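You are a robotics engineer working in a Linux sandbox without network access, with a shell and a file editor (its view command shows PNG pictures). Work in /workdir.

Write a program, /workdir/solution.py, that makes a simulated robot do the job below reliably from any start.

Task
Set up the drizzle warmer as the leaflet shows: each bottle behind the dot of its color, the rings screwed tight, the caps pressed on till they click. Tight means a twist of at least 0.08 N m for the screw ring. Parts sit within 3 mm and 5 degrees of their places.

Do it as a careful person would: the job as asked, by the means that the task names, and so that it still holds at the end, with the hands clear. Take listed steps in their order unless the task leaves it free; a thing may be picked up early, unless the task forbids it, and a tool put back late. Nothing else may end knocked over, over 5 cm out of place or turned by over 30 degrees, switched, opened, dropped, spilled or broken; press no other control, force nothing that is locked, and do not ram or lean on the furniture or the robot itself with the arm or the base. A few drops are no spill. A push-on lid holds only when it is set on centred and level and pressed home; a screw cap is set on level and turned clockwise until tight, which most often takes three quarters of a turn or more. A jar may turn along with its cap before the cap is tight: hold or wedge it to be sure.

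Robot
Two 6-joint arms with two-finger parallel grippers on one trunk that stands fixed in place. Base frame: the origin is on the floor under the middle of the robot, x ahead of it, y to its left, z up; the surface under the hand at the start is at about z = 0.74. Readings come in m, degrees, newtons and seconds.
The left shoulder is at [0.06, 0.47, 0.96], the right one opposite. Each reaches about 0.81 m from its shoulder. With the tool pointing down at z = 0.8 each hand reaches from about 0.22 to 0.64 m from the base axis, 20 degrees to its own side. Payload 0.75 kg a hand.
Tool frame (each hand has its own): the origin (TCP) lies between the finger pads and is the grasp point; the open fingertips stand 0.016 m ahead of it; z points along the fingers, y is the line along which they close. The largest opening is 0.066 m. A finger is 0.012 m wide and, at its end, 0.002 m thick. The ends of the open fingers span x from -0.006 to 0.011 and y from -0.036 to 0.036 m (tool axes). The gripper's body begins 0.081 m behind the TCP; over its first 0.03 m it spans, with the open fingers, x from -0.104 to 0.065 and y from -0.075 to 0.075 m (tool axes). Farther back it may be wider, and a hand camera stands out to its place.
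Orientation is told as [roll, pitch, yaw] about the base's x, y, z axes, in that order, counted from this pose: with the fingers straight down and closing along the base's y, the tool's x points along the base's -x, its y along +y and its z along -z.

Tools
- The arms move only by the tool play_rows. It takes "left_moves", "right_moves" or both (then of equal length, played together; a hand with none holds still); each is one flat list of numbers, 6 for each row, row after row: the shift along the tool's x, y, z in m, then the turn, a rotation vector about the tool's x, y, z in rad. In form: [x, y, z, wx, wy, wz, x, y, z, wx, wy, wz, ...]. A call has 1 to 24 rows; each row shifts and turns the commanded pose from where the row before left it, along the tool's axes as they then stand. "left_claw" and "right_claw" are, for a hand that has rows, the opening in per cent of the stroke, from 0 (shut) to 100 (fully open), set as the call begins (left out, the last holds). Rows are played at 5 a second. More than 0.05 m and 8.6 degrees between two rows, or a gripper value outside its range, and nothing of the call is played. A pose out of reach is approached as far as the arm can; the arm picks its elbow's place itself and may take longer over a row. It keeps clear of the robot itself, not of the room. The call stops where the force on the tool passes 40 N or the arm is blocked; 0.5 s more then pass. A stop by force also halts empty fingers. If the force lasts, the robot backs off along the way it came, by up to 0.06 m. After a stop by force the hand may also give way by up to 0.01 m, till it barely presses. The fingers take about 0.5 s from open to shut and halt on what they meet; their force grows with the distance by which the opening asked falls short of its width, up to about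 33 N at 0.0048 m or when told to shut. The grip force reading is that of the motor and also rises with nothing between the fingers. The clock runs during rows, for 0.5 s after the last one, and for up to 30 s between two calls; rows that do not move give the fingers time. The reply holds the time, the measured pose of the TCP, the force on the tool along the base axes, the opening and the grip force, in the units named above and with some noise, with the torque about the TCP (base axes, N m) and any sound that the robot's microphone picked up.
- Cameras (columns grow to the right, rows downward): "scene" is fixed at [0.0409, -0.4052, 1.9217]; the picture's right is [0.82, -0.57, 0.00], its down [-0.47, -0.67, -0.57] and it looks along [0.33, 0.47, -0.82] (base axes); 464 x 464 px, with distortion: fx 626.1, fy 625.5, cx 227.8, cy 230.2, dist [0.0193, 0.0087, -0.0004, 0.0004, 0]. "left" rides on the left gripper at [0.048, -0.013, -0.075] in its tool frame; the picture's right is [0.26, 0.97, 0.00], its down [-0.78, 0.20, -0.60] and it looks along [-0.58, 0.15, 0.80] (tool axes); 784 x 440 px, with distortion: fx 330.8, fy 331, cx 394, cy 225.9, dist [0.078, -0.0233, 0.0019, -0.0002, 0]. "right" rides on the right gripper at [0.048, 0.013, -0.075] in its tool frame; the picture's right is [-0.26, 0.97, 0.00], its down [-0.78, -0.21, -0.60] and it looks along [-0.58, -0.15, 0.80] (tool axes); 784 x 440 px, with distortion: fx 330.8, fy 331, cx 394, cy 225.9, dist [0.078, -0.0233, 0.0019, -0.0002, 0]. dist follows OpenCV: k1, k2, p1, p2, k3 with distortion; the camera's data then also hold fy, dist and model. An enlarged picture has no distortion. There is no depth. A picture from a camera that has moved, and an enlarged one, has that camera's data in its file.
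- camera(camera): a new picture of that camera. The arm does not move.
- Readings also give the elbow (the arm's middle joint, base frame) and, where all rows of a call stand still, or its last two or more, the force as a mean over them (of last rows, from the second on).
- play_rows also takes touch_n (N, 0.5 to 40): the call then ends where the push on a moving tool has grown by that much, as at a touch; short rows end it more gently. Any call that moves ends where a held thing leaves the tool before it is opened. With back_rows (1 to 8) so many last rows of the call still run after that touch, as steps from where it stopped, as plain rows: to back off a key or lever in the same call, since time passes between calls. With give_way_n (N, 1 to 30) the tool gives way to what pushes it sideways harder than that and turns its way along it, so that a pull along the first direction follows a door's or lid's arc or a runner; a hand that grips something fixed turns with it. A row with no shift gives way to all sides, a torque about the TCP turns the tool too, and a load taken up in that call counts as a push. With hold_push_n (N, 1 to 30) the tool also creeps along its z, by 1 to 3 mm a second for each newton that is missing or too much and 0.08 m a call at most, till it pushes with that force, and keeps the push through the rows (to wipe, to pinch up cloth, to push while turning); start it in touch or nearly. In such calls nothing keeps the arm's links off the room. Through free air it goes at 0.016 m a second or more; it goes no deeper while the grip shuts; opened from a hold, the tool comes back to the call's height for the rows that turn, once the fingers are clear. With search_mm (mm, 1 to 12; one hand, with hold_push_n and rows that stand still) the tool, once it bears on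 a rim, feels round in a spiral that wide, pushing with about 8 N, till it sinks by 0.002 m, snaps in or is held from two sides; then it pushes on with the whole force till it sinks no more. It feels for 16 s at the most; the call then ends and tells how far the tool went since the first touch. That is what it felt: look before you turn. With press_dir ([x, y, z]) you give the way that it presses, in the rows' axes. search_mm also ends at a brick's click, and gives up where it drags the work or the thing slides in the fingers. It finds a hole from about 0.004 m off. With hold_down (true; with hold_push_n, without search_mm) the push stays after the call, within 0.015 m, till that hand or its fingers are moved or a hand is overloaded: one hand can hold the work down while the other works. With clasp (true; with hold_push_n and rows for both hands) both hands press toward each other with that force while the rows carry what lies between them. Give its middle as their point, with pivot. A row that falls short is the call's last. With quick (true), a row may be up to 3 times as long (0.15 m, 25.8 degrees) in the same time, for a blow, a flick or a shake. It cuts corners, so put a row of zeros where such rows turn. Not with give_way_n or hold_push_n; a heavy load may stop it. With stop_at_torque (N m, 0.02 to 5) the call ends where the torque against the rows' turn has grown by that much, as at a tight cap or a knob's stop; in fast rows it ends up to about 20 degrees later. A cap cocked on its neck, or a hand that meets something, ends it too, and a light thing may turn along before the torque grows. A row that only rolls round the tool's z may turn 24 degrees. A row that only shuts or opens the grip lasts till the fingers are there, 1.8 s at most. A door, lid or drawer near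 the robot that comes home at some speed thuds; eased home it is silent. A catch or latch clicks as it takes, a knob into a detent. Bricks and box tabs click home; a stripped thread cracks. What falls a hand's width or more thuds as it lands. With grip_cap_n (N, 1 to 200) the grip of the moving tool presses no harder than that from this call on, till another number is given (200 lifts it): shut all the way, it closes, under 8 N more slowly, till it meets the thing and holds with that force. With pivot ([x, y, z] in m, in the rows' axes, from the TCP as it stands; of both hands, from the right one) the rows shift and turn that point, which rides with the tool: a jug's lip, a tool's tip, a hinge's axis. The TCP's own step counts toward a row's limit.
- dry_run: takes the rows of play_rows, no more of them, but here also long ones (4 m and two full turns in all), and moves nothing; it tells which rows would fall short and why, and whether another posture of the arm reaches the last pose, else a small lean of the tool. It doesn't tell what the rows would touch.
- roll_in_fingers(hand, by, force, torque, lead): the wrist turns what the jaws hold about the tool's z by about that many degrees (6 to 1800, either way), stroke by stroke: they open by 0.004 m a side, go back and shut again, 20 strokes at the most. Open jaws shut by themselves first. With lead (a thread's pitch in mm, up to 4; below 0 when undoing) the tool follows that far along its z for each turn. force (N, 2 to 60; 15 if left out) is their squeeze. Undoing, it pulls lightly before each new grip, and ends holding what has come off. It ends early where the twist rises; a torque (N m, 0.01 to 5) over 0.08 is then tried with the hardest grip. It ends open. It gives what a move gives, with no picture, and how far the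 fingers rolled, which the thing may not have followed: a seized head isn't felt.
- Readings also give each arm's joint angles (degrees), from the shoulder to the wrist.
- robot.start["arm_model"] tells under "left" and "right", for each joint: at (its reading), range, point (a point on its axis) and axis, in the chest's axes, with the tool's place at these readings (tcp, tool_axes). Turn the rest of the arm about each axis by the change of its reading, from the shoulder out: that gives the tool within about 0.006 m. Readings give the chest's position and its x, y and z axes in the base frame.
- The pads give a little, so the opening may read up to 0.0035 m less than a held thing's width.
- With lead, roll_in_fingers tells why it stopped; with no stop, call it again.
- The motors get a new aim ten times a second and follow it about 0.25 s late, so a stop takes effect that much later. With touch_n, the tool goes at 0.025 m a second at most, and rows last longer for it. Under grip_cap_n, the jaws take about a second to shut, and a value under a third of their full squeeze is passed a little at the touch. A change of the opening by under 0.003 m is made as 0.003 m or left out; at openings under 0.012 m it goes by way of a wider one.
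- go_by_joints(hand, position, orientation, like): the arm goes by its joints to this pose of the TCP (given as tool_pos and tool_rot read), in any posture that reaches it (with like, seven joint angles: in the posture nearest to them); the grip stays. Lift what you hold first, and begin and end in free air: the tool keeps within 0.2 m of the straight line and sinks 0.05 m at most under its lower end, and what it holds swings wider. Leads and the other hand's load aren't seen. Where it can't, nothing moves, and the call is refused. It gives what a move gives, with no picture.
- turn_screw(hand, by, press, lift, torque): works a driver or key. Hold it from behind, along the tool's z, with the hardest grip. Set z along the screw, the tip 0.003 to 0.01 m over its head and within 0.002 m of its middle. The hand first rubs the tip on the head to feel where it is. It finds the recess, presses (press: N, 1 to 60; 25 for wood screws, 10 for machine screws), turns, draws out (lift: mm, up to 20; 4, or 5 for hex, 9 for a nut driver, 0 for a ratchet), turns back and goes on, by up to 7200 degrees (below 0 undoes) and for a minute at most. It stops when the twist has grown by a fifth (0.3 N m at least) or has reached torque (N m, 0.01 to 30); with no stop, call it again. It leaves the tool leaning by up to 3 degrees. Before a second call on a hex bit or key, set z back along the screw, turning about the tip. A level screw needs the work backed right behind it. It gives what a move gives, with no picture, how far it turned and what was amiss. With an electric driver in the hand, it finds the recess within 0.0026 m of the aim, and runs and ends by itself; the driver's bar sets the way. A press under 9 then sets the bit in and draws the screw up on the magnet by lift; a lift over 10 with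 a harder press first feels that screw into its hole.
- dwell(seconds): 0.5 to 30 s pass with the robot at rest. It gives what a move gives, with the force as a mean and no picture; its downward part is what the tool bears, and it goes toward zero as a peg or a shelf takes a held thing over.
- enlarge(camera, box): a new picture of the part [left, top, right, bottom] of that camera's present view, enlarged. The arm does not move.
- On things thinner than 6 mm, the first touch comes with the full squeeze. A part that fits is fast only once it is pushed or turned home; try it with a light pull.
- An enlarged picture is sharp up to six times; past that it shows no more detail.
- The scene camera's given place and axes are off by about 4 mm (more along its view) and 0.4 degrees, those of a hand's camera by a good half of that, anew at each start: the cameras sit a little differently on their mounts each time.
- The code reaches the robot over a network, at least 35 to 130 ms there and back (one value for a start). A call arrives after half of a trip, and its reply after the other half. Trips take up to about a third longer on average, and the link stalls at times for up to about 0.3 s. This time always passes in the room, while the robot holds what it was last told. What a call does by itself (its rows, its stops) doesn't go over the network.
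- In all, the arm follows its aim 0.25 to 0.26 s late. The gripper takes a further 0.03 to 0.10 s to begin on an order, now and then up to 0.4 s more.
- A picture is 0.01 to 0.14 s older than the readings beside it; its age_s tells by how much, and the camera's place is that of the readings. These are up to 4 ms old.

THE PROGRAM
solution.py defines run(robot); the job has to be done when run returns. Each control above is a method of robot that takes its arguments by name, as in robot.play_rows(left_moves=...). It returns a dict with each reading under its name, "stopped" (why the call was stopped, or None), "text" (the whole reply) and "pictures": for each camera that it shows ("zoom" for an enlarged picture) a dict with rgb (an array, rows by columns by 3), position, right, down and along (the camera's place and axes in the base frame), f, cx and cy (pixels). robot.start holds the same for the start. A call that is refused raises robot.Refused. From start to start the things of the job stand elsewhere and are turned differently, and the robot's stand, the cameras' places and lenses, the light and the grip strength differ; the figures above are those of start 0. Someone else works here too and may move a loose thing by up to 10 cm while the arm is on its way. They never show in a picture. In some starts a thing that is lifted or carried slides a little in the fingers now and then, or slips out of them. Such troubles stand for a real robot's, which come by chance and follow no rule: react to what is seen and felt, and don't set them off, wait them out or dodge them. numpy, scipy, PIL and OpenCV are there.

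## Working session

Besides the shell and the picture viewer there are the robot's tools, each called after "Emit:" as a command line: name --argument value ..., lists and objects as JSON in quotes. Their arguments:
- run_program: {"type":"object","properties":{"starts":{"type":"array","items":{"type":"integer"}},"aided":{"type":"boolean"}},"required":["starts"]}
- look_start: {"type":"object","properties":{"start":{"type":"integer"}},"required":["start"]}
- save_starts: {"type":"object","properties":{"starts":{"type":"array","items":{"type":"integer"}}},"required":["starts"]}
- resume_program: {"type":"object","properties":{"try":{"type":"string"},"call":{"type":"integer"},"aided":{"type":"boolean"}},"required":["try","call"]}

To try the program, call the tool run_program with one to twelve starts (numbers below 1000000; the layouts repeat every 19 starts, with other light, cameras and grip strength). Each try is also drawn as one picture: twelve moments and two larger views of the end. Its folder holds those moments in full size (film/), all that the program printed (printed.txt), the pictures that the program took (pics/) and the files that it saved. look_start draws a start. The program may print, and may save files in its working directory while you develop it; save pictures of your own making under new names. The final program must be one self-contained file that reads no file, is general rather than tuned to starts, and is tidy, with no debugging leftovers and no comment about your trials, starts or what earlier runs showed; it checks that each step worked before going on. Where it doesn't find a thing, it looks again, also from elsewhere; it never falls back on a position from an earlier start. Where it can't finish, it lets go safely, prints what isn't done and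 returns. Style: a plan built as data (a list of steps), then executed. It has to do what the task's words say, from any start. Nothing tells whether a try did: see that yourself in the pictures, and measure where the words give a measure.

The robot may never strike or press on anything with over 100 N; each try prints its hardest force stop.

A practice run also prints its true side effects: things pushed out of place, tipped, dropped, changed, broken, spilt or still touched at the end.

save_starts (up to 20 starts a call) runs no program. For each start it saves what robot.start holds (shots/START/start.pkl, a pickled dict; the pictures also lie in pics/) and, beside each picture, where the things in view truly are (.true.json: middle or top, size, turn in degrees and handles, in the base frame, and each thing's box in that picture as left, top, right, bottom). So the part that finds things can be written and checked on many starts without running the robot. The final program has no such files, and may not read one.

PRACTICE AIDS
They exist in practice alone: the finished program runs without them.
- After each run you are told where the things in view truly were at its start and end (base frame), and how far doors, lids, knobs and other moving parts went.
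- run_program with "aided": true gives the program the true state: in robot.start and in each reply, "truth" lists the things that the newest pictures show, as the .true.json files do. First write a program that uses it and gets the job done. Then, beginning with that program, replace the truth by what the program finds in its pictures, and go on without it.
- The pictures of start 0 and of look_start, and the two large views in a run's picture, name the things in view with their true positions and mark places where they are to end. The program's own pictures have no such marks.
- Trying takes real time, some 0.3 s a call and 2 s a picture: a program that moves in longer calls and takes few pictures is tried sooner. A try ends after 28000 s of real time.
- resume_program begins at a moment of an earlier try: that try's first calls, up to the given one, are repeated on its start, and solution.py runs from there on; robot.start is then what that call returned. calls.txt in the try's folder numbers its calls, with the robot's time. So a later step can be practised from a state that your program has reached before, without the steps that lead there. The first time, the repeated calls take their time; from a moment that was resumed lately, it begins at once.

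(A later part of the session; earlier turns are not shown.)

```bash
cd /workdir && cat src/50_terrain.py src/55_route.py src/90_run.py src/27_parts.py
```

```text
# ---------------------------------------------------------------------------------------------
# Keeping clear of things
# ---------------------------------------------------------------------------------------------

AREA = Grid((0.16, -0.36), (0.8, 0.8), 1.25 * MM)
REACHES = np.array([0, 1, 2, 3, 5, 8, 12, 18, 26])
FAR = REACHES[-1] * AREA.cell


def lattice(*axes):
    return np.array(list(itertools.product(*axes))) * MM


FINGER_POINTS = np.vstack([
    lattice(np.linspace(np.interp(z, (-71, -48, 16.4), (-31, -24, -0.9)), np.interp(z, (-50, -37, 16.4), (28, 20, 9.4)), 4),
            (np.interp(z, (-48, 16.4), (6, 0)), np.interp(z, (-48, 16.4), (29, 2))), [z])
    for z in (16.4, 13, 9, 4, -2, -9, -17, -26, -36, -47, -58, -70)])
PALM_POINTS = np.vstack([
    lattice((-31, -11, 9, 28), np.linspace(-80, 80, 9), (-72, -100)),
    *[lattice([x], (-24, -14, -4), [z]) for x, z in ((40, -80), (56, -70), (65, -83), (53, -93))],
    lattice(np.linspace(-120, -45, 5), (-35, -12, 12, 35), (-95, -145)),
    lattice((-35, 0, 35), (-35, 35), np.linspace(-120, -225, 5)),
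    lattice((-40, 40), [0], np.linspace(-120, -225, 5))])
PALM_PAD, FOREARM_PAD, SWEEP_GAP = 1 * MM, 40 * MM, 16 * MM
STRAY = 0.11
TRUNK_FRONT, TRUNK_HEIGHT = 0.186, 98


def arm_points(arm, poses, opening, load=np.zeros((0, 3))):
    """Points on load, fingers, palm and forearm for every tool pose, and how thickly each is padded."""
    finger = FINGER_POINTS + Y * opening / 2
    hand = np.vstack([load, finger, finger * [1, -1, 1], PALM_POINTS * [1, arm.mirror, 1]])
    wrists, shares = arm.wrist(poses)[:, None], np.linspace(0, 1, 12)[:, None]
    forearm = wrists + shares * (arm.elbow(arm.joints(poses))[:, None] - wrists)
    pads = np.repeat([0, PALM_PAD, FOREARM_PAD], [len(load) + 2 * len(finger), len(PALM_POINTS), len(shares)])
    return np.hstack([hand @ poses[:, :3, :3].transpose(0, 2, 1) + poses[:, None, :3, 3], forearm]), pads


class Terrain:
    """A map of how high things stand (in mm), from the robot's trunk to the wall on its left.

    A lost thing may lie anywhere near where it was last, and on top of anything there.
    """

    def __init__(self, clutter, things, wall):
        heights, self.wall = clutter.copy(), wall
        heights[AREA.floor[..., 0] < TRUNK_FRONT] = TRUNK_HEIGHT
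        for thing in (thing for thing in things if not thing.lost):
            points = thing.points
            tops = np.ceil((points[:, 2] - TABLE) / MM)
            corners = np.rint((points[:, :2] - AREA.low) / AREA.cell * 8).astype(np.int32)
            own = np.zeros_like(heights)
            for top in np.arange(tops.max(), 0, -3)[::-1]:
                cv2.fillConvexPoly(own, cv2.convexHull(corners[tops > top - 3]), int(top), shift=3)
            heights = np.maximum(heights, own)
        for thing in (thing for thing in things if thing.lost):
            shape = thing.kind.shape
            heights[thing.covers(AREA.floor, STRAY)] += int(max(shape.height, min(2 * shape.radius, 0.07)) / MM)
        layers = []
        for step in range(1, REACHES[-1] + 1):
            heights = cv2.dilate(heights, cv2.getStructuringElement(cv2.MORPH_CROSS if step % 3 else cv2.MORPH_RECT, (3, 3)))
            if step in REACHES:
                layers.append(heights)
        self.layers = np.stack(layers, -1)

    def gaps(self, points, wall_slack=0.0):
        """Distance from points to the nearest thing; beyond FAR only the height above things counts."""
        rows, columns = AREA.cells(points)
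        gaps, tallest = self.wall + wall_slack - points[..., 1], self.layers[rows, columns, -1]
        near = (tallest > 0) & (points[..., 2] < TABLE + tallest * MM + 2 * FAR)
        tops = self.layers[rows[near], columns[near]]
        above = np.maximum(points[near][:, 2:] - TABLE - tops * MM, 0)
        gaps[near] = np.minimum(gaps[near], np.where(tops > 0, np.hypot(REACHES[:-1] * AREA.cell, above), 1).min(1))
        return gaps

    def room(self, arm, poses, opening):
        """For every tool pose, the arm's least clearance; that of the palm counts only half."""
        points, pads = arm_points(arm, poses, opening)
        points[..., 2] -= np.maximum(pads - PALM_PAD, 0)
        floor = points[..., 2] - TABLE
        floor = np.where(pads > 0, floor, np.where(floor > 0.8 * MM, 1, 0))
        return ((np.minimum(self.gaps(points), floor) - np.minimum(pads, PALM_PAD)) * np.where(pads > 0, 0.55, 1)).min(1)

    def passable(self, arm, poses):
        """Whether the arm, as it is loaded, can sweep through these poses."""
        points, pads = arm_points(arm, poses, arm.opening, *([arm.load.points] if arm.load else []))
        points[..., 2] -= np.maximum(pads - PALM_PAD, 0)
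        gaps = np.minimum(self.gaps(points, SWEEP_GAP), points[..., 2] - TABLE)
        return (gaps - np.minimum(pads, PALM_PAD)).min() > SWEEP_GAP


# ---------------------------------------------------------------------------------------------
# Choosing grasps, and where to set a part down in between when no single grasp will do
# ---------------------------------------------------------------------------------------------

STEEPEST = 53 * DEG
HOP_COST = 4.0


def way_out(kind, pose):
    """The direction in which the open fingers slide off a part."""
    return pose[:3, 2] if kind.shape.long else Z


def strain(arm, poses):
    """How awkward every tool pose is for the arm; infinite if it is out of reach."""
    q = arm.joints(poses) - arm.errors[:6]
    margins = np.minimum(q - JOINT_LOW, JOINT_HIGH - q)
    cost = (np.maximum(1 - margins / (25 * DEG), 0) ** 2).sum(1) * 2 + 0.15 * (q[:, [3, 5]] ** 2).sum(1)
    return np.where(margins.min(1) > 0, cost, np.inf)


def pose_costs(arm, poses, opening, terrain, rise):
    """What it costs to come from the offset `rise` onto every tool pose; near a failed one, more."""
    tilt = np.arccos(np.clip(-poses[:, 2, 2], -1, 1))
    before = poses + frame(rise) - np.eye(4)
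    cost = np.maximum(strain(arm, poses), strain(arm, before)) + (tilt / (35 * DEG)) ** 2
    for failed in arm.shunned:
        cost += 8 * np.exp(-((poses - failed) ** 2 * [3, 3, 3, 1000]).sum((1, 2)))
    fine = np.isfinite(cost)
    if fine.any():
        room = np.min([terrain.room(arm, some[fine], opening) for some in [poses] + [before] * (norm(rise[:2]) > 5 * MM)], 0)
        cost[fine] += np.where(room > 0, (np.maximum(9 * MM - room, 0) / (3.5 * MM)) ** 2, np.inf)
    return cost


class Choices:
    """For a part at one pose: the best hold of every family for every arm, and what it costs."""

    def __init__(self, arms, kind, pose, terrain, rise):
        self.pose = pose
        tools = pose @ kind.tools
        level = (-tools[:, 2, 2] > np.cos(STEEPEST)) & (kind.shape.long | (abs(tools[:, 2, 1]) < np.sin(5 * DEG)))
        costs = np.full((len(arms), len(tools)), np.inf)
        for cost, arm in zip(costs, arms):
            for opening in set(kind.openings[level]):
                some = level & (kind.openings == opening)
                cost[some] = pose_costs(arm, tools[some], opening, terrain, way_out(kind, pose) * rise)
        by_family = costs[:, kind.families]
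        self.cost = by_family.min(2)
        self.hold = kind.families[np.arange(len(kind.families)), by_family.argmin(2)]


class Move:
    """One pick and put: `hold` takes the part; held as `final` is, it is to come to `target`.

    `station` is the pose in which it then comes to rest, or None if the target is its seat.
    """

    def __init__(self, thing, arm, hold, final, target, cost, station=None):
        self.thing, self.arm, self.hold, self.final = thing, arm, hold, final
        self.target, self.cost, self.station = target, cost, station


def route(arms, thing, start, finish, stations=(), may_arrive=True):
    """The first move on the cheapest way from `start` to `finish` (Choices), by way of any stations.

    At a station a part may be let go leaning by one pitch step; it then rocks onto its foot.
    A part that does not lie flat on the table is always set down there first.
    """
    kind = thing.kind
    holding, makeshift, pitch = np.array([(hold.cost, hold.grip.makeshift, hold.pitch - kind.pitch)
                                          for hold in (kind.holds[k] for k in kind.families[:, 0])]).T
    arrive = finish.cost + np.where(makeshift, np.inf, (pitch / (22 * DEG)) ** 2 + (np.minimum(abs(pitch), 53 * DEG) / (38 * DEG)) ** 6)
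    ways = np.full((*arrive.shape, 1), np.inf)
    if stations:
        picks = np.array([station.cost for station in stations])
        puts = picks[..., kind.neighbours[kind.shut]] + [0, 1.5, 1.5]
        for _ in range(3):
            ahead = (picks + holding + np.minimum(arrive, ways.min(2))).min((1, 2))
            ways = (puts + ahead[:, None, None, None] + HOP_COST).transpose(1, 2, 0, 3).reshape(*arrive.shape, -1)
    totals = start.cost + holding + np.array([arrive + (0 if may_arrive and thing.at_rest else np.inf), ways.min(2)])
    stops, a, family = np.unravel_index(totals.argmin(), totals.shape)
    hold = kind.holds[start.hold[a, family]]
    if not stops:
        return Move(thing, arms[a], hold, kind.holds[finish.hold[a, family]], finish.pose, totals.min())
    index, step = divmod(ways[a, family].argmin(), 3)
    station, family = stations[index], kind.shut[family]
    put = kind.holds[station.hold[a, kind.neighbours[family, step]]]
    final = next(h for h in (kind.holds[k] for k in kind.families[family]) if h.facing == put.facing)
    return Move(thing, arms[a], hold, final, station.pose @ put.tool @ inverse(final.tool), totals.min(), station.pose)
# ---------------------------------------------------------------------------------------------
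# The plan, in the leaflet's order
# ---------------------------------------------------------------------------------------------

Step = collections.namedtuple("Step", "title action arguments", defaults=[()])
SLOTS = range(len(SLOT_X))
PLAN = [
    Step("look over the table", Job.survey),
    Step("parts behind the warmer to the front", Job.clear_parts, ("cover",)),
    Step("liner into the well", Job.put_liner),
    Step("cover onto the liner", Job.put_cover),
    Step("parts behind the bottles to the front", Job.clear_parts, ("bottle", "ring", "cap")),
    *[Step(f"bottle behind dot {slot + 1}", Job.put_bottle, (slot,)) for slot in SLOTS],
    *[Step(f"nozzle onto bottle {slot + 1}", Job.put_nozzle, (slot,)) for slot in SLOTS],
    *[Step(f"ring screwed tight on bottle {slot + 1}", Job.put_ring, (slot,)) for slot in SLOTS],
    *[Step(f"cap pressed onto bottle {slot + 1}", Job.put_cap, (slot,)) for slot in SLOTS],
    Step("thermometer into its hole", Job.put_thermometer),
]
ATTEMPTS = 6


def attempt(job, step):
    """Tries a step once; after any mishap the hands are freed for whatever comes next."""
    try:
        step.action(job, *step.arguments)
        return True
    except Exception as mishap:
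        print(f"{step.title}: {mishap}")
    for anywhere in (False, False, True, True):
        try:
            free_hands(job.world, anywhere)
            break
        except Exception as mishap:
            print(f"freeing the hands: {mishap}")
    return False


def work_off(job, plan):
    """Like steps may wait for each other, but the next sort waits for them all. Returns what is undone."""
    undone = list(plan)
    for _, steps in itertools.groupby(plan, key=lambda step: step.action):
        steps = list(steps)
        for step in steps * ATTEMPTS:
            if step in undone and attempt(job, step):
                undone.remove(step)
        if any(step in undone for step in steps):
            break
    return undone


def run(robot):
    job = Job(robot)
    undone = work_off(job, PLAN)
    for arm in job.world.arms:
        job.world.park(arm)
    print("Not done: " + "; ".join(step.title for step in undone) if undone else "The warmer is set up.")
# ---------------------------------------------------------------------------------------------
# The kit and the gripper. Every part's origin is the middle of its foot. The warmer's origin lies
# under the middle of its well, its x axis runs along the well and its dots are on the -y side.
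# ---------------------------------------------------------------------------------------------

SLOT_X = (-84, -28, 28, 84)
DOT_Y, DOT_RADIUS = -46, 9.4
PROBE_HOLE = (135, 0)
# Heights of the parts' feet: on the warmer, above the table; on a bottle, above the bottle's foot.
WARMER_TOP, LINER_SEAT, COVER_SEAT, BOTTLE_SEAT, PROBE_SEAT = np.array([50, 16, 53.5, 20, 16]) * MM
NOZZLE_SEAT, RING_START, RING_SEAT, CAP_SEAT = np.array([102, 98.8, 93, 126.7]) * MM

WARMER = Shape(
    Loft([(0, 152, 56, 8), (50, 152, 56, 8)], at=(0, -12), rims={1: LIGHT_IN}),
    Loft([(16, 115.8, 25.8, 1.5), (50, 115.8, 25.8, 1.5)], hollow=True, rims={1: DARK_IN}),
    Loft([(16, 2.6, 2.6, 1.6), (50, 2.6, 2.6, 1.6)], at=PROBE_HOLE, hollow=True, rims={1: DARK_IN}),
    *[Loft([(49.9, DOT_RADIUS), (50, DOT_RADIUS)], at=(x, DOT_Y), rims={1: DARK_IN}) for x in SLOT_X])
LINER = Shape(
    Loft([(0, 114.8, 24.8, 5.5), (45.6, 114.8, 24.8, 5.5)]),
    Loft([(2, 112.5, 22.2, 3.2), (45.6, 112.5, 22.2, 3.2)], hollow=True, rims={1: DARK_IN}))
COVER = Shape(
    Loft([(0, 119, 29, 1), (13, 119, 29, 1)], rims={1: PURPLE_IN}),
    Loft([(0, 116, 26, 1), (9, 116, 26, 1)], hollow=True),
    *[Loft([(9, 18.8, 18.8, 7), (13, 18.8, 18.8, 7)], at=(x, 0), hollow=True, rims={0: ANY, 1: ANY}) for x in SLOT_X])
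BOTTLE = Shape(
    Loft([(0, 18, 18, 8.5), (72, 18, 18, 8.5), (78.7, 18, 18, 8.5), (86, 12.2, 12.2, 5.5)],
         rims={0: ANY, 1: ANY, 2: ANY, 3: ANY}, limbs={0: ANY, 1: ANY}),
    Loft([(86, 11.5), (93, 11.5), (94, 12.2), (100.5, 12.2), (102, 11.4)], rims={4: ANY}),
    Loft([(102, 7.9), (107.8, 7.9), (110, 6.5)], rims={2: ANY}, limbs={0: ANY}),
    Loft([(110, 5), (110.05, 5)], rims={1: DARK_IN}))
NOZZLE = Shape(
    Loft([(0, 12), (2, 12)], rims={1: ANY}),
    Loft([(2, 9.5), (13, 9.5), (24, 6.05)], rims={0: ANY, 2: ANY}, limbs={0: ANY, 1: ANY}),
    Loft([(24, 4), (31.3, 4), (33, 2.8)], rims={2: ANY}, limbs={0: ANY}),
    Loft([(30, 1.3), (33, 1.3)], hollow=True, rims={1: DARK_IN}))
RING = Shape(
    Loft([(0, 16.6), (13, 16.6), (14, 15.5)], rims={0: ANY, 1: ANY}, limbs={0: ANY}),
    Loft([(0, 13), (11.3, 13), (11.4, 10.5), (14, 10.5)], hollow=True, rims={3: ANY}))
CAP = Shape(
    Loft([(0, 7), (9.4, 7), (16, 7), (18, 6.3), (19, 5.4)], rims={0: ANY, 1: ANY, 3: ANY, 4: ANY}, limbs={0: ANY, 1: ANY}),
    Loft([(0, 4.3), (9, 4.3)], hollow=True, rims={0: DARK_IN}))
PROBE = Shape(
    Loft([(66, 4), (68.3, 14.4), (79.3, 14.4), (80.5, 13)], rims={1: ANY, 2: ANY, 3: ANY}, limbs={1: ANY}),
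    Loft([(0, 0.5), (3, 2), (66, 2)], limbs={0: ANY, 1: ANY}))
STAND = Shape(
    Loft([(0, 25, 25, 1), (42, 25, 25, 1)], rims={1: ANY}),
    Loft([(10, 2.6), (42, 2.6)], hollow=True, rims={1: DARK_IN}))

FINGERTIP = np.array([4.3, 0, 16.4]) * MM
STROKE, SLACK = 66 * MM, 12 * MM
PITCH_STEP = 7.5
ALL_ROUND = np.arange(0, 360, 7.5)


def opening_for(width):
    return min(width + SLACK, STROKE)


class Grip:
    """Where the fingers take a part (mm, degrees): their tips `height` above its foot and `aside` from
    its middle, where it is `width` wide. The tool may face `facings` in the part's frame, pitch about
    its closing line by up to `pitch`, and lean across that line by `leans`; the fingers open by `slack`.
    A `makeshift` serves only to move the part. What is pinched by a thin wall comes into line with the fingers.
    """

    def __init__(self, height, width, pitch, facings=ALL_ROUND, leans=(0,), aside=0, cost=0.0, makeshift=False, slack=12):
        self.height, self.width, self.aside, self.pinch = height * MM, width * MM, aside * MM, width < 4
        self.opening = min(self.width + slack * MM, STROKE)
        self.pitches = np.arange(-(pitch // PITCH_STEP), pitch // PITCH_STEP + 1) * PITCH_STEP
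        self.facings, self.leans, self.cost, self.makeshift = facings, leans, cost, makeshift


class Hold:
    """A grip at one facing, lean and pitch; `tool` is the tool's pose in the part's frame."""

    def __init__(self, grip, facing, lean, pitch):
        self.grip, self.facing, self.pitch = grip, facing * DEG, pitch * DEG
        axes = turn(X * lean * DEG) @ turn(-Y * self.pitch) @ DOWN
        tips = Y * grip.aside + Z * (grip.height + (2 + 4 * abs(np.sin(self.pitch))) * MM) + axes[:, 2] * 2 * MM
        self.tool = flat(0, 0, 0, self.facing) @ frame(tips - axes @ FINGERTIP, axes)
        self.cost = grip.cost + grip.pinch * (lean / 25) ** 2


class Kind:
    """A sort of part.

    period: the turn about its axis after which it looks the same (0 if round);
    sure: the support from which a sighting needs no closer look;
    rests: the ways it can lie on the table, as (lean of its axis, height of its origin);
    tint: how its colour differs from the table's; marks: points on it (mm) that help to calibrate;
    pitch: the one at which it is best held for putting it in place.
    Holds that differ only by the part's symmetry form a family. Its neighbours differ by a pitch step,
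    and it is `shut` into another one if the part turns as the fingers close.
    """

    def __init__(self, name, shape, count, period, sure, rests, grips=(), tint=None, marks=(), pitch=0):
        self.name, self.shape, self.count, self.period, self.sure = name, shape, count, period * DEG, sure
        self.tint, self.marks, self.pitch = tint, np.array(marks) * MM, pitch * DEG
        self.rests = [frame((-np.sin(lean * DEG) * shape.height / 2, 0, lift * MM), turn(Y * lean * DEG))
                      for lean, lift in rests]
        self.holds, members = [], {}
        for grip in grips:
            for facing, lean, pitch in itertools.product(grip.facings, grip.leans, grip.pitches):
                members.setdefault((grip, facing % period if period else 0, lean, pitch), []).append(len(self.holds))
                self.holds.append(Hold(grip, facing, lean, pitch))
        self.tools = np.array([hold.tool for hold in self.holds])
        self.openings = np.array([hold.grip.opening for hold in self.holds])
        self.families = np.array(list(members.values()))
        order = {family: index for index, family in enumerate(members)}
        self.neighbours = np.array([[order.get((*family[:3], family[3] + step * PITCH_STEP), index) for step in (0, -1, 1)]
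                                    for family, index in order.items()])
        self.shut = np.array([order[grip, facing, 0 if grip.pinch else lean, pitch] for grip, facing, lean, pitch in order])


UPRIGHT, ALONG, ACROSS = (0, 0), (0, 180), (90, 270)
PURPLE, RED = unit(np.array([[1, -6, 5], [9, -5, -4.0]]))
KINDS = {kind.name: kind for kind in (
    Kind("warmer", WARMER, 1, 360, 0.4, [UPRIGHT], marks=[(x, y, 50) for x in (-100, 100) for y in (-46, 26)]),
    Kind("cover", COVER, 1, 180, 0.55, [UPRIGHT], [Grip(3, 58, 45, ALONG), Grip(5, 18.4, 38, ACROSS, cost=2)],
         PURPLE, [(-84, 0, 12), (84, 0, 12)]),
    Kind("liner", LINER, 1, 180, 0.72, [UPRIGHT],
         [Grip(28, 50, 45, ALONG), Grip(37, 50, 45, ALONG, cost=2), Grip(27, 52, 30, ALONG, (-14, 14), cost=5),
          *[Grip(34, 2.5, 30, ALONG, range(-45, 46, 15), aside, 4, True, 24) for aside in (-23.6, 23.6)]]),
    Kind("stand", STAND, 1, 90, 0.6, [UPRIGHT]),
    Kind("bottle", BOTTLE, 4, 90, 0.44, [UPRIGHT, (90, 18)], [Grip(90, 24.4, 143, ALL_ROUND[::2])], marks=[(0, 0, 85)]),
    Kind("ring", RING, 4, 0, 0.55, [UPRIGHT, (90, 16.4), (180, 14)],
         [Grip(4, 32.8, 180), Grip(7, 32.8, 53, cost=2, makeshift=True),
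          *[Grip(6, 9, 45, aside=aside, cost=6, makeshift=True) for aside in (-12, 12)]], PURPLE, [(0, 0, 11)]),
    Kind("cap", CAP, 4, 0, 0.7, [UPRIGHT, (90, 7), (180, 19)],
         [Grip(5, 14, 180), Grip(7.5, 19, 0, leans=[90], cost=2, makeshift=True)], RED),
    Kind("thermometer", PROBE, 1, 0, 0.6, [(79.3, 1.4)], [Grip(69, 28.8, 128, slack=7)], pitch=20),
    Kind("nozzle", NOZZLE, 4, 0, 0.6, [UPRIGHT, (105, 12.1)],
         [Grip(5, 19, 158), Grip(24, 8, 53, cost=3, makeshift=True)]))}

# One finger in the tool frame (mm), with y counted outward from its tip.
FINGER_PIECES = [np.array([[-0.9, 0, 16.3], [9.4, 0, 16.5], [9.4, 2, 16.5], [-0.9, 2, 16.3],
                           [-24, 6.3, -48], [20.3, 5.4, -38], [20.3, 24.4, -38], [-24, 30, -48]]),
                 np.array([(x, y, z) for x, z in ((15, -37), (26, -45), (28, -51), (25, -57), (20, -71),
                                                  (-31, -71), (-30, -50)) for y in (6, 30)])]
FINGER_PLANES = [ConvexHull(piece * MM).equations for piece in FINGER_PIECES]
FINGER_EDGES = [([9.38, 0, 16.51], [-0.87, -0.16, 16.2], Z),
                ([-0.87, -0.16, 16.2], [-15.22, 3.78, -23.8], -X),
                ([9.19, 2.89, 14.56], [14.97, 14.44, -13.44], X)]


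class Fingertips:
    """The edges that the open fingers show against the room."""
    radius, long = 0.04, False

    @staticmethod
    def edges(eye, spacing):
        return [(*line_samples(*((np.array([start, end]) * MM + Y * STROKE / 2) * [1, side, 1]), out, spacing), DARK_IN)
                for start, end, out in FINGER_EDGES for side in (1, -1)]

    @staticmethod
    def hides(points, eye):
        return np.zeros(len(points), bool)


FINGERTIPS = Fingertips()
```

```bash
cd /workdir && cat exp/t_state.py; cat exp/x_dbg.py; tail -50 runs/055_start36/log.txt | cut -c1-220; ls runs/055_start36
```

```text
"""offline job from a saved state"""
import sys,os,types,pickle
os.chdir('/workdir/tmp')
src=''.join(open(f).read() for f in sorted(__import__('glob').glob('/workdir/src/[0-9]*.py')))
exec(src);exec(open('/workdir/exp/x_dbg.py').read());print=builtins.print
def offline(folder,call):
    robot=types.SimpleNamespace(start={},n=0)
    return restore(robot,'/workdir/runs/%s/state_%d.pkl'%(folder,call),int(folder.split('start')[1]))


# ======== development diagnostics (not part of the final program) ========
import pickle, time, traceback
np.set_printoptions(precision=1,suppress=True,linewidth=220,floatmode='fixed',sign=' ')
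import builtins
_log=open('log.txt','a',buffering=1)
def print(*a,**k): builtins.print(*a,**k,file=_log)
traceback.print_exc=lambda: print(traceback.format_exc())
class D: n=0;calls=0;truth={};job=None;pics=0;step='';heard=[];robot=None;clock=0
def _draw(fit,label):
    for o in fit.outlines[:2]:
        im=o.view.rgb.copy();gap,clear=o.nearest_edges(3);near=np.hypot(.7,.1*MM*o.view.scale(fit.pose[:3,3]))
        for s,g,c in zip(o.spots,gap,clear): cv2.circle(im,tuple((s*8).round().astype(int).tolist()),10,(0,255,0) if abs(g)<1.5*near and c>.4 else (255,0,0),-1,cv2.LINE_AA,3)
        cv2.putText(im,'%d %s %.2f'%(D.n,label,fit.support),(4,20),0,.7,(255,255,0),2)
        cv2.imwrite('f%03d_%s%s.jpg'%(D.n,label,'' if o is fit.outlines[0] else '_b'),im[...,::-1],[1,85])
_Fit=Fit
class Fit(_Fit):
    def __init__(self,shape,pose,views,freedom,others=(),coarse=True):
        import sys;who=sys._getframe(1).f_code.co_name;_Fit.__init__(self,shape,pose,views,freedom,others,coarse)
        if who in('find','landmark_tracks','take_stock','sight_fingers'): return
        D.n+=1;name=[k for k,v in globals().items() if v is shape][0].lower();d=difference(self.pose,pose)
        print('    f%d %s %s sup %.2f sh %.2f d'%(D.n,who,name,self.support,self.share),d[:3]/MM,d[3:]/DEG);_draw(self,who+'_'+name)
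        if self.support<.5 or D.keep: pickle.dump(dict(name=name,pose=pose,freedom=freedom,views=[{k:x for k,x in v.__dict__.items() if k not in('arm','cache')} for v in views],others=[([k for k,v in globals().items() if v is s][0],p) for s,p in others]),open('f%03d.pkl'%D.n,'wb'))
D.keep=False;D.limit=3000;D.more=900
def truths(p,r=.02):
    for t in D.truth or []:
        m=t.get('centre')
        if m is not None and norm(np.array(m[:2])-p[:2])<r: print('      TRUE',t['name'],t['centre'],t['yaw'],t['tilt'])
def _wrap(owner,name,after):
    f=owner[name] if isinstance(owner,dict) else getattr(owner,name)
    def g(*a,**k):
        r=f(*a,**k);after(r,*a,**k);return r
    owner.__setitem__(name,g) if isinstance(owner,dict) else setattr(owner,name,g)
def _note(a): return [l[:200] for l in a.reply['text'].split('\n') if not l.strip().startswith(('left_','right_','chest','clock'))]
def _force(a): return np.array(a.reply[a.side+'_wrist_force'])
def _read(r,a,reply):
    if reply is a.robot.start: return
    D.calls+=1;D.clock=reply['clock'];extra=[l for l in reply['text'].split('\n') if 'heard' in l]
    if (reply['stopped'] and 'torque' not in reply['stopped']) or extra: print('    !',D.robot.n,a.side,(reply['stopped'] or '')[:90],*extra)
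_wrap(Arm,'read',_read)
_wrap(Arm,'settle',lambda r,a,pose,top,point=np.zeros(3),tolerance=.6*MM,afresh=True:norm(a.miss(pose,point))>tolerance and print('    settle left',a.miss(pose,point)/MM))
_wrap(Arm,'drop',lambda r,a,pose,top:norm(a.miss(pose,FINGERTIP))>4*MM and print('    drop miss',a.miss(pose,FINGERTIP)/MM))
_wrap(Arm,'lower',lambda r,a,pose,point=np.zeros(3),*x,**k:print('    lower miss',a.miss(pose,point)/MM,'F',_force(a)))
_take=take
def take(w,m):
    print('  take',m.thing.kind.name,m.arm.side,m.thing.middle/MM,'lean %.0f pitch %.0f'%(lean_of(m.thing.pose)/DEG,m.hold.pitch/DEG),'*'*(m.hold.grip.cost>0),'cost %.1f'%m.cost,'->',m.station[:3,3]/MM if m.station is not None else 'seat','call',D.robot.n)
    try: _take(w,m)
    except Setback: print('    opening %.1f'%(m.arm.opening/MM));raise
    print('    took %.1f'%(m.arm.opening/MM),'off',(m.arm.load.hold-inverse(m.final.tool))[:3,3]/MM)
_wrap(globals(),'set_on',lambda r,a,pose,deep,att:print('    set_on',(a.load.thing.pose-pose)[:3,3]/MM,'F',_force(a)))
_wrap(globals(),'tip_in',lambda r,a,rim,*x:print('    tip_in',difference(a.load.thing.pose,rim)[:3]/MM,difference(a.load.thing.pose,rim)[3:]/DEG,'F',_force(a)))
def _turned(r,j,poses,*s,**k):
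    a=j.world.arms[0];e=a.miss(poses[-1],Z*.011)/MM
    print(' %d%s:%.2f'%(len(poses),'s'*len(k),a.twist),e if norm(e)>2 else '',end='' if r else 'STOP')
_wrap(Job,'turn_through',_turned)
_wrap(Job,'screw_ring',lambda r,j,s,b:print(' turned %.0f'%(j.turned[s]/DEG)))
_wrap(globals(),'press_home',lambda r,a,goal:print('    pressed',r,a.miss(goal,FINGERTIP)/MM,'over',(a.here-a.aim)[:3,3]/MM,_force(a)))
_wrap(Job,'look_over',lambda r,j,slot:(print('    yaw %.1f of %.1f'%(r[1]/DEG,yaw_of(j.one('cover').pose)/DEG)),truths(j.stacks[slot]['bottle'].middle)))
def _keep(views,name): pickle.dump(dict(views=[dict({k:x for k,x in v.__dict__.items() if k not in('arm','cache')},tint=v.arm.table_tint) for v in views],truth=D.truth),open(name,'wb'))
_wrap(World,'examine',lambda r,*a,**k:setattr(D,'views',r))
_wrap(World,'inspect',lambda r,w,t,p:r or _keep(D.views,'inspect_%d.pkl'%D.robot.n))
_wrap(World,'inspect',lambda r,w,t,p:print('  inspect',t.kind.name,p/MM,r,t.middle/MM,'lean %.0f'%(lean_of(t.pose)/DEG)))
_wrap(World,'take_stock',lambda r,w,v:print('  stock',' '.join('%s%d'%(t.kind.name[:3],t.support*100) for t in w.things),'wall %.3f'%w.wall))
_wrap(Search,'find',lambda r,s,k,*a:s.grid is not AREA and print('    find',k.name,[(round(t.support,2),round(lean_of(t.pose)/DEG)) for t in r]))
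import fcntl,ctypes,gc,resource
def _locked(owner,name):
    f=getattr(owner,name)
    def g(*a,**k):
        if D.lock: return f(*a,**k)
        D.lock=open('/workdir/tmp/heavy.lock');fcntl.flock(D.lock,fcntl.LOCK_EX)
        try: return f(*a,**k)
        finally:
            for v in a[1]: v.cache.clear()
            edge_directions.cache_clear();gc.collect();ctypes.CDLL('libc.so.6').malloc_trim(0);D.lock.close();D.lock=None
    setattr(owner,name,g)
D.lock=None;_locked(World,'take_stock');cv2.setNumThreads(1)
_attempt=attempt
def _save(job,name):
    names={id(t):i for i,t in enumerate(job.world.things)}
    pickle.dump(dict(arms=[dict({k:v for k,v in a.__dict__.items() if k not in('robot','lens','reply','load','lag','drop_lag')},lags=[{k:v for k,v in l.__dict__.items() if k!='linkage'} for l in(a.lag,a.drop_lag)],lens_data=dict(f=a.lens.focal[0],fy=a.lens.focal[1],cx=a.lens.centre[0],cy=a.lens.centre[1],dist=a.lens.bend)) for a in job.world.arms],things=[dict(t.__dict__,kind=t.kind.name) for t in job.world.things],
        world={k:getattr(job.world,k) for k in('wall','clutter','table')},stacks=[{k:names[id(t)] for k,t in s.items()} for s in job.stacks],job=dict(turned=job.turned),n=D.n),open(name,'wb'))
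def attempt(job,step):
    def action(*a):
        try: step.action(*a)
        except Setback: raise
        except Exception: traceback.print_exc();raise
    return _attempt(job,step._replace(action=action))
class Limit(BaseException): pass
class Counter:
    def __init__(s,r): s.r=r;s.n=0;s.start=r.start;s.Refused=r.Refused
    def __getattr__(s,k):
        f=getattr(s.r,k)
        def g(**a):
            s.n+=1
            try: r=f(**a)
            except s.Refused as e: print('    REFUSED',k,str(e)[:200]);raise
            if r.get('truth'): D.truth=r['truth']
            if s.n>D.limit: raise Limit('call limit')
            return r
        return g
_run=run
def run(robot):
    D.robot=Counter(robot);t=time.time()
    try: _run(D.robot)
    except BaseException: traceback.print_exc()
    print('calls',D.robot.n,'clock',D.clock,'real %.0f'%(time.time()-t));builtins.print(open('log.txt').read().split('\n')[-3][:150])
def restore(robot,name,start):
    """Job from a saved state (for resume_program)."""
    S=pickle.load(open(name,'rb'));S0=pickle.load(open('/workdir/shots/%d/start.pkl'%(start%19),'rb'))
    job=Job.__new__(Job);w=job.world=World.__new__(World);w.__dict__.update(S['world']);w.arms=[];D.n=S['n']
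    for d in S['arms']:
        a=Arm.__new__(Arm);a.__dict__.update(d);a.robot=robot;a.load=None;a.mirror=1 if a.side=='left' else -1;a.shunned=d.get('shunned',[]);a.reply=robot.start
        pic=dict(rgb=np.zeros((*a.picture_size[::-1],3),np.uint8),**d['lens_data']) if 'lens_data' in d else S0['pictures'][a.side]
        a.lag,a.drop_lag=Lag(a),Lag(a,DROP_BIAS)
        for l,s in zip((a.lag,a.drop_lag),d.get('lags',[])): l.__dict__.update(s)
        a.lens=View(pic,a);w.arms.append(a)
    w.things=[]
    for d in S['things']:
        t=Thing(KINDS[d['kind']],d['pose']);t.__dict__.update(dict(d,kind=KINDS[d['kind']]));w.things.append(t)
    job.stacks=[{k:w.things[i] for k,i in s.items()} for s in S['stacks']]
    job.turned=[0.]*4;job.drawn=False
    for k,v in S.get('job',{}).items(): setattr(job,k,v)
    return job
def resumed(folder,call,first,last=99):
    """Makes run() carry on with PLAN[first:last] from a saved state."""
    global run
    def run(robot):
        global Job
        D.robot=Counter(robot);D.robot.n=call;D.limit=call+D.more;t=time.time()
        job=restore(D.robot,'/workdir/runs/%s/state_%d.pkl'%(folder,call),int(folder.split('start')[1]))
        try:
            if callable(first): first(job)
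            else: work_off(job,PLAN[first:last])
        except BaseException: traceback.print_exc()
        print('calls',D.robot.n,'clock',D.clock,'real %.0f'%(time.time()-t))
bottle behind dot 1: the bottle slipped out of the fingers
    ! 170 left stopped (left hand): the held thing left the tool; the commanded pose is now the measured 
== 6 bottle behind dot 2 call 172 t 208 cpu 54 mem 289
bottle behind dot 2: no way is open to bring a bottle to its place
== 7 bottle behind dot 3 call 175 t 211 cpu 54 mem 290
bottle behind dot 3: no way is open to bring a bottle to its place
== 8 bottle behind dot 4 call 178 t 215 cpu 54 mem 284
bottle behind dot 4: no way is open to bring a bottle to its place
== 5 bottle behind dot 1 call 181 t 219 cpu 55 mem 287
bottle behind dot 1: the left arm finds no free way
== 6 bottle behind dot 2 call 184 t 222 cpu 55 mem 288
bottle behind dot 2: the left arm finds no free way
== 7 bottle behind dot 3 call 187 t 226 cpu 56 mem 289
bottle behind dot 3: no camera can be brought near enough
== 8 bottle behind dot 4 call 190 t 230 cpu 56 mem 286
bottle behind dot 4: the left arm finds no free way
== 5 bottle behind dot 1 call 193 t 233 cpu 57 mem 288
bottle behind dot 1: the left arm finds no free way
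== 6 bottle behind dot 2 call 196 t 237 cpu 58 mem 288
bottle behind dot 2: the left arm finds no free way
== 7 bottle behind dot 3 call 199 t 240 cpu 58 mem 287
bottle behind dot 3: no camera can be brought near enough
== 8 bottle behind dot 4 call 202 t 243 cpu 58 mem 286
bottle behind dot 4: the left arm finds no free way
== 5 bottle behind dot 1 call 205 t 246 cpu 59 mem 288
bottle behind dot 1: the left arm finds no free way
== 6 bottle behind dot 2 call 208 t 249 cpu 60 mem 288
bottle behind dot 2: the left arm finds no free way
== 7 bottle behind dot 3 call 211 t 252 cpu 60 mem 287
bottle behind dot 3: no camera can be brought near enough
== 8 bottle behind dot 4 call 214 t 254 cpu 61 mem 286
bottle behind dot 4: the left arm finds no free way
== 5 bottle behind dot 1 call 217 t 258 cpu 61 mem 288
bottle behind dot 1: the left arm finds no free way
== 6 bottle behind dot 2 call 220 t 261 cpu 62 mem 288
bottle behind dot 2: the left arm finds no free way
== 7 bottle behind dot 3 call 223 t 264 cpu 63 mem 287
bottle behind dot 3: no camera can be brought near enough
== 8 bottle behind dot 4 call 226 t 266 cpu 63 mem 286
bottle behind dot 4: the left arm finds no free way
== 5 bottle behind dot 1 call 229 t 269 cpu 63 mem 288
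bottle behind dot 1: the left arm finds no free way
== 6 bottle behind dot 2 call 232 t 272 cpu 64 mem 288
bottle behind dot 2: the left arm finds no free way
== 7 bottle behind dot 3 call 235 t 276 cpu 65 mem 287
bottle behind dot 3: no camera can be brought near enough
== 8 bottle behind dot 4 call 238 t 278 cpu 65 mem 286
bottle behind dot 4: the left arm finds no free way
Not done: bottle behind dot 1; bottle behind dot 2; bottle behind dot 3; bottle behind dot 4; nozzle onto bottle 1; nozzle onto bottle 2; nozzle onto bottle 3; nozzle onto bottle 4; ring screwed tight on bottle 1; ring s
calls 242 clock 283.4 real 320
calls.txt
f001_take_liner.jpg
f002_check_hold_liner.jpg
f003_sight_warmer.jpg
f004_check_hold_liner.jpg
f005_leave_in_well_liner.jpg
f006_take_cover.jpg
f007_check_hold_cover.jpg
f008_sight_warmer.jpg
f009_check_hold_cover.jpg
f010_leave_in_well_cover.jpg
f011_take_bottle.jpg
film
film.png
log.txt
pics
printed.txt
solution.py
state_0.pkl
state_123.pkl
state_158.pkl
state_172.pkl
state_175.pkl
state_178.pkl
state_181.pkl
state_184.pkl
state_187.pkl
state_190.pkl
state_193.pkl
state_196.pkl
state_199.pkl
state_202.pkl
state_205.pkl
state_208.pkl
state_211.pkl
state_214.pkl
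state_217.pkl
state_220.pkl
state_223.pkl
state_226.pkl
state_229.pkl
state_232.pkl
state_235.pkl
state_238.pkl
state_80.pkl
```

```bash
cd /workdir && tail -75 runs/055_start34/log.txt | cut -c1-220; ls runs/055_start34; echo; tail -45 runs/055_start32/log.txt | cut -c1-220; ls runs/055_start32
```

```text
    f67 check_hold nozzle sup 0.84 sh 0.90 d [ 0.1 -0.1 -2.0] [ 0.3  0.9 -0.0]
    f68 sight_top neck sup 0.91 sh 0.47 d [-0.1 -0.3  0.0] [ 0.0  0.0  0.0]
    drop miss [-0.9  0.2 -6.6]
    set_on [ 2.1 -0.6 -0.4] F [-8.9  6.9  6.8]
    f69 check_hold nozzle sup 0.77 sh 0.91 d [-0.9  0.3 -0.1] [ 2.0  5.7 -0.0]
    f70 sight_top neck sup 0.93 sh 0.30 d [ 0.4 -0.1  0.0] [ 0.0  0.0  0.0]
    set_on [-0.5 -0.4 -4.3] F [ 1.7  0.7  6.0]
    f71 check_hold nozzle sup 0.77 sh 0.93 d [-0.2  0.1 -3.3] [ 0.7  1.3 -0.0]
    f72 sight_top neck sup 0.99 sh 0.22 d [ 0.1 -0.1  0.0] [ 0.0  0.0  0.0]
    ! 748 left stopped (left hand): the held thing left the tool; the commanded pose is now the measured 
nozzle onto bottle 4: the nozzle slipped out of the fingers
== 12 nozzle onto bottle 4 call 751 t 830 cpu 72 mem 270
    find nozzle []
    f73 sightings nozzle sup 0.33 sh 1.00 d [ 0.2  1.6 -0.3] [ 3.9  1.5 -0.0]
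    find nozzle []
  inspect nozzle [ 650.8  112.5  886.5] False [ 650.8  112.5  899.4] lean 0
    find nozzle [(0.49, 105), (0.44, 105), (0.4, 105)]
    f74 sightings nozzle sup 0.48 sh 0.15 d [ 0.4  0.7 -1.5] [ 2.7 -1.8  0.0]
    find nozzle [(0.38, 105)]
    find nozzle [(0.34, 105)]
    f75 sightings nozzle sup 0.00 sh 0.00 d [ 0.0  0.0  0.0] [ 0.0  0.0  0.0]
    find nozzle [(0.38, 105)]
  inspect nozzle [ 738.4  156.0  747.8] False [ 650.8  112.5  899.4] lean 0
    find nozzle [(0.51, 105)]
    f76 sightings nozzle sup 0.58 sh 0.27 d [ 0.8  1.4 -0.7] [ 1.8 -3.5  0.0]
    find nozzle [(0.58, 105)]
    find nozzle [(0.36, 105)]
    f77 sightings nozzle sup 0.37 sh 1.00 d [ 0.5  1.2 -1.3] [ 1.0  1.0  0.0]
    find nozzle [(0.43, 105)]
    find nozzle [(0.38, 105)]
    f78 sightings nozzle sup 0.45 sh 0.53 d [-1.1  1.7 -0.2] [ 4.6 -0.2 -0.0]
    find nozzle []
  inspect nozzle [ 741.2  127.9  748.0] False [ 650.8  112.5  899.4] lean 0
    find nozzle []
    f79 sightings nozzle sup 0.34 sh 1.00 d [ 1.2  0.9 -1.1] [ 1.8 -1.1  0.0]
    find nozzle []
  inspect nozzle [ 649.9  111.3  876.6] False [ 650.8  112.5  899.4] lean 0
    find nozzle [(0.56, 105)]
    f80 sightings nozzle sup 0.55 sh 0.19 d [ 1.7  0.7 -0.8] [ 0.1 -6.7 -0.0]
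    find nozzle [(0.51, 105)]
    find nozzle [(0.37, 105)]
    f81 sightings nozzle sup 0.00 sh 0.00 d [ 0.0  0.0  0.0] [ 0.0  0.0  0.0]
    find nozzle [(0.4, 105)]
  inspect nozzle [ 742.0   90.1  747.8] False [ 650.8  112.5  899.4] lean 0
    find nozzle [(0.43, 105)]
    f82 sightings nozzle sup 0.00 sh 0.00 d [ 0.0  0.0  0.0] [ 0.0  0.0  0.0]
    find nozzle []
  inspect nozzle [ 411.2 -295.7  747.8] True [ 407.6 -302.3  747.9] lean 105
nozzle onto bottle 4: no way is open to bring a nozzle to its place
== 12 nozzle onto bottle 4 call 925 t 1063 cpu 121 mem 387
    find nozzle [(0.43, 105)]
    f83 sightings nozzle sup 0.00 sh 0.00 d [ 0.0  0.0  0.0] [ 0.0  0.0  0.0]
    find nozzle []
  inspect nozzle [ 407.6 -302.3  747.9] True [ 419.8 -305.3  747.6] lean 105
nozzle onto bottle 4: no way is open to bring a nozzle to its place
== 12 nozzle onto bottle 4 call 939 t 1087 cpu 126 mem 293
    find nozzle [(0.49, 105)]
    f84 sightings nozzle sup 0.00 sh 0.00 d [ 0.0  0.0  0.0] [ 0.0  0.0  0.0]
    find nozzle []
  inspect nozzle [ 419.8 -305.3  747.6] True [ 411.7 -302.1  747.7] lean 105
nozzle onto bottle 4: no way is open to bring a nozzle to its place
== 12 nozzle onto bottle 4 call 952 t 1109 cpu 131 mem 294
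    find nozzle [(0.43, 0)]
    f85 sightings nozzle sup 0.00 sh 0.00 d [ 0.0  0.0  0.0] [ 0.0  0.0  0.0]
    find nozzle []
  inspect nozzle [ 411.7 -302.1  747.7] True [ 414.7 -302.2  756.4] lean 0
nozzle onto bottle 4: no way is open to bring a nozzle to its place
== 12 nozzle onto bottle 4 call 966 t 1133 cpu 136 mem 301
    find nozzle [(0.44, 105)]
    f86 sightings nozzle sup 0.00 sh 0.00 d [ 0.0  0.0  0.0] [ 0.0  0.0  0.0]
    find nozzle []
  inspect nozzle [ 414.7 -302.2  756.4] True [ 419.8 -305.8  747.9] lean 105
nozzle onto bottle 4: no way is open to bring a nozzle to its place
Not done: nozzle onto bottle 4; ring screwed tight on bottle 1; ring screwed tight on bottle 2; ring screwed tight on bottle 3; ring screwed tight on bottle 4; cap pressed onto bottle 1; cap pressed onto bottle 2; cap pr
calls 982 clock 1161.3 real 1381
calls.txt
f001_take_liner.jpg
f002_check_hold_liner.jpg
f003_sight_warmer.jpg
f004_check_hold_liner.jpg
f005_leave_in_well_liner.jpg
f006_take_cover.jpg
f007_check_hold_cover.jpg
f008.pkl
f008_sight_warmer.jpg
f009_check_hold_cover.jpg
f010_sight_warmer.jpg
f011_check_hold_cover.jpg
f012_leave_in_well_cover.jpg
f013_take_bottle.jpg
f014_check_hold_bottle.jpg
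f015_sight_cover.jpg
f016_take_bottle.jpg
f017_check_hold_bottle.jpg
f018_sight_cover.jpg
f019_take_bottle.jpg
f020_check_hold_bottle.jpg
f021_sight_cover.jpg
f022_take_bottle.jpg
f023_check_hold_bottle.jpg
f024_sight_cover.jpg
f025_take_nozzle.jpg
f026_check_hold_nozzle.jpg
f027_sight_top_neck.jpg
f028_check_hold_nozzle.jpg
f029_look_over_bottle.jpg
f029_look_over_bottle_b.jpg
f030_look_over_bottle.jpg
f031_look_over_bottle.jpg
f032_look_over_bottle.jpg
f033.pkl
f033_look_over_nozzle.jpg
f033_look_over_nozzle_b.jpg
f034_take_nozzle.jpg
f035_check_hold_nozzle.jpg
f036_take_nozzle.jpg
f037_check_hold_nozzle.jpg
f038_sight_top_neck.jpg
f039_check_hold_nozzle.jpg
f040_sight_top_neck.jpg
f041_check_hold_nozzle.jpg
f042_look_over_bottle.jpg
f042_look_over_bottle_b.jpg
f043_look_over_bottle.jpg
f044_look_over_bottle.jpg
f045_look_over_bottle.jpg
f046_look_over_nozzle.jpg
f046_look_over_nozzle_b.jpg
f047_take_nozzle.jpg
f048_check_hold_nozzle.jpg
f049_take_nozzle.jpg
f050_check_hold_nozzle.jpg
f051_sight_top_neck.jpg
f052_check_hold_nozzle.jpg
f053_sight_top_neck.jpg
f054_check_hold_nozzle.jpg
f055_look_over_bottle.jpg
f055_look_over_bottle_b.jpg
f056_look_over_bottle.jpg
f057_look_over_bottle.jpg
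f058_look_over_bottle.jpg
f059_look_over_nozzle.jpg
f059_look_over_nozzle_b.jpg
f060_take_nozzle.jpg
f061_check_hold_nozzle.jpg
f062_take_nozzle.jpg
f063_check_hold_nozzle.jpg
f064_sight_top_neck.jpg
f065_check_hold_nozzle.jpg
f066_sight_top_neck.jpg
f067_check_hold_nozzle.jpg
f068_sight_top_neck.jpg
f069_check_hold_nozzle.jpg
f070_sight_top_neck.jpg
f071_check_hold_nozzle.jpg
f072_sight_top_neck.jpg
f073.pkl
f073_sightings_nozzle.jpg
f073_sightings_nozzle_b.jpg
f074.pkl
f074_sightings_nozzle.jpg
f074_sightings_nozzle_b.jpg
f075.pkl
f076_sightings_nozzle.jpg
f076_sightings_nozzle_b.jpg
f077.pkl
f077_sightings_nozzle.jpg
f077_sightings_nozzle_b.jpg
f078.pkl
f078_sightings_nozzle.jpg
f078_sightings_nozzle_b.jpg
f079.pkl
f079_sightings_nozzle.jpg
f079_sightings_nozzle_b.jpg
f080_sightings_nozzle.jpg
f080_sightings_nozzle_b.jpg
f081.pkl
f082.pkl
f083.pkl
f084.pkl
f085.pkl
f086.pkl
film
film.png
inspect_59.pkl
inspect_760.pkl
inspect_788.pkl
inspect_824.pkl
inspect_834.pkl
inspect_859.pkl
log.txt
pics
printed.txt
solution.py
state_0.pkl
state_129.pkl
state_173.pkl
state_206.pkl
state_253.pkl
state_300.pkl
state_344.pkl
state_380.pkl
state_422.pkl
state_526.pkl
state_615.pkl
state_751.pkl
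state_925.pkl
state_939.pkl
state_952.pkl
state_966.pkl

    settle left [-1.2  0.2 -1.7]
    drop miss [-1.1  0.5 -7.3]
    set_on [ 1.1 -0.5  0.3] F [-11.1   5.5   6.6]
    f48 check_hold nozzle sup 0.91 sh 0.77 d [-0.3  0.1  0.2] [ 0.5  1.7  0.0]
    f49 sight_top neck sup 0.84 sh 1.00 d [-1.5 -1.8 -0.1] [ 0.0  0.0  0.0]
    settle left [-0.0  1.3 -0.0]
    set_on [ 0.1 -0.7 -6.1] F [ 2.3 -2.4  4.3]
    f50 check_hold nozzle sup 0.89 sh 0.75 d [-0.2  0.1  0.3] [ 0.1  0.1 -0.0]
    f51 look_over bottle sup 0.63 sh 0.49 d [ 1.1 -0.2 -0.6] [ 0.2 -0.1 -1.3]
    f52 look_over bottle sup 0.80 sh 0.45 d [-0.4  0.2 -0.1] [ 0.0 -0.0  1.7]
    f53 look_over bottle sup 0.73 sh 0.49 d [ 0.1  0.0 -0.1] [ 0.0  0.0  0.3]
    f54 look_over bottle sup 0.72 sh 0.39 d [-0.0 -0.4 -0.1] [ 0.0 -0.0  1.7]
    f55 look_over nozzle sup 0.68 sh 1.00 d [ 0.6 -0.3 -0.3] [ 0.7  0.4 -0.0]
    yaw 0.2 of -92.7
      TRUE chocolate bottle [0.581, 0.172, 0.815] 178.0 0
      TRUE piping nozzle [0.581, 0.172, 0.878] -2.0 0
== 12 nozzle onto bottle 4 call 522 t 581 cpu 62 mem 256
nozzle onto bottle 4: no way is open to bring a nozzle to its place
== 12 nozzle onto bottle 4 call 525 t 586 cpu 63 mem 255
    find nozzle [(0.45, 105)]
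    find nozzle []
  inspect nozzle [ 411.1 -300.3  756.5] True [ 416.1 -287.2  747.8] lean 105
nozzle onto bottle 4: no way is open to bring a nozzle to its place
== 12 nozzle onto bottle 4 call 539 t 608 cpu 68 mem 257
    find nozzle [(0.5, 105)]
    find nozzle []
  inspect nozzle [ 416.1 -287.2  747.8] True [ 413.9 -298.0  747.8] lean 105
nozzle onto bottle 4: no way is open to bring a nozzle to its place
== 12 nozzle onto bottle 4 call 552 t 630 cpu 74 mem 267
    find nozzle [(0.48, 0)]
    find nozzle []
  inspect nozzle [ 413.9 -298.0  747.8] True [ 419.3 -304.5  756.6] lean 0
nozzle onto bottle 4: no way is open to bring a nozzle to its place
== 12 nozzle onto bottle 4 call 563 t 648 cpu 78 mem 299
    find nozzle [(0.47, 105)]
    find nozzle []
  inspect nozzle [ 419.3 -304.5  756.6] True [ 408.3 -301.3  747.7] lean 105
nozzle onto bottle 4: no way is open to bring a nozzle to its place
== 12 nozzle onto bottle 4 call 574 t 668 cpu 84 mem 291
    find nozzle [(0.46, 0)]
    find nozzle []
  inspect nozzle [ 408.3 -301.3  747.7] True [ 413.1 -296.3  756.5] lean 0
nozzle onto bottle 4: no way is open to bring a nozzle to its place
Not done: nozzle onto bottle 4; ring screwed tight on bottle 1; ring screwed tight on bottle 2; ring screwed tight on bottle 3; ring screwed tight on bottle 4; cap pressed onto bottle 1; cap pressed onto bottle 2; cap pr
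calls 587 clock 690.2 real 869
calls.txt
f001_take_liner.jpg
f002_check_hold_liner.jpg
f003_sight_warmer.jpg
f004_check_hold_liner.jpg
f005_leave_in_well_liner.jpg
f006_take_cover.jpg
f007_check_hold_cover.jpg
f008_sight_warmer.jpg
f009_check_hold_cover.jpg
f010_leave_in_well_cover.jpg
f011_take_bottle.jpg
f012_check_hold_bottle.jpg
f013_sight_cover.jpg
f014_take_bottle.jpg
f015_check_hold_bottle.jpg
f016_sight_cover.jpg
f017_take_bottle.jpg
f018_check_hold_bottle.jpg
f019_sight_cover.jpg
f020_take_bottle.jpg
f021_check_hold_bottle.jpg
f022_sight_cover.jpg
f023_take_nozzle.jpg
f024_check_hold_nozzle.jpg
f025_sight_top_neck.jpg
f026_check_hold_nozzle.jpg
f027_look_over_bottle.jpg
f027_look_over_bottle_b.jpg
f028_look_over_bottle.jpg
f029_look_over_bottle.jpg
f030_look_over_bottle.jpg
f031_look_over_nozzle.jpg
f031_look_over_nozzle_b.jpg
f032_take_nozzle.jpg
f033_check_hold_nozzle.jpg
f034_take_nozzle.jpg
f035_check_hold_nozzle.jpg
f036_sight_top_neck.jpg
f037_check_hold_nozzle.jpg
f038_look_over_bottle.jpg
f038_look_over_bottle_b.jpg
f039_look_over_bottle.jpg
f040_look_over_bottle.jpg
f041_look_over_bottle.jpg
f042_look_over_nozzle.jpg
f042_look_over_nozzle_b.jpg
f043_take_nozzle.jpg
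f044_check_hold_nozzle.jpg
f045_take_nozzle.jpg
f046_check_hold_nozzle.jpg
f047_sight_top_neck.jpg
f048_check_hold_nozzle.jpg
f049_sight_top_neck.jpg
f050_check_hold_nozzle.jpg
f051_look_over_bottle.jpg
f051_look_over_bottle_b.jpg
f052_look_over_bottle.jpg
f053_look_over_bottle.jpg
f054_look_over_bottle.jpg
f055_look_over_nozzle.jpg
f055_look_over_nozzle_b.jpg
film
film.png
log.txt
pics
printed.txt
solution.py
state_0.pkl
state_103.pkl
state_140.pkl
state_177.pkl
state_217.pkl
state_264.pkl
state_307.pkl
state_351.pkl
state_426.pkl
state_522.pkl
state_525.pkl
state_539.pkl
state_552.pkl
state_563.pkl
state_574.pkl
state_61.pkl
```

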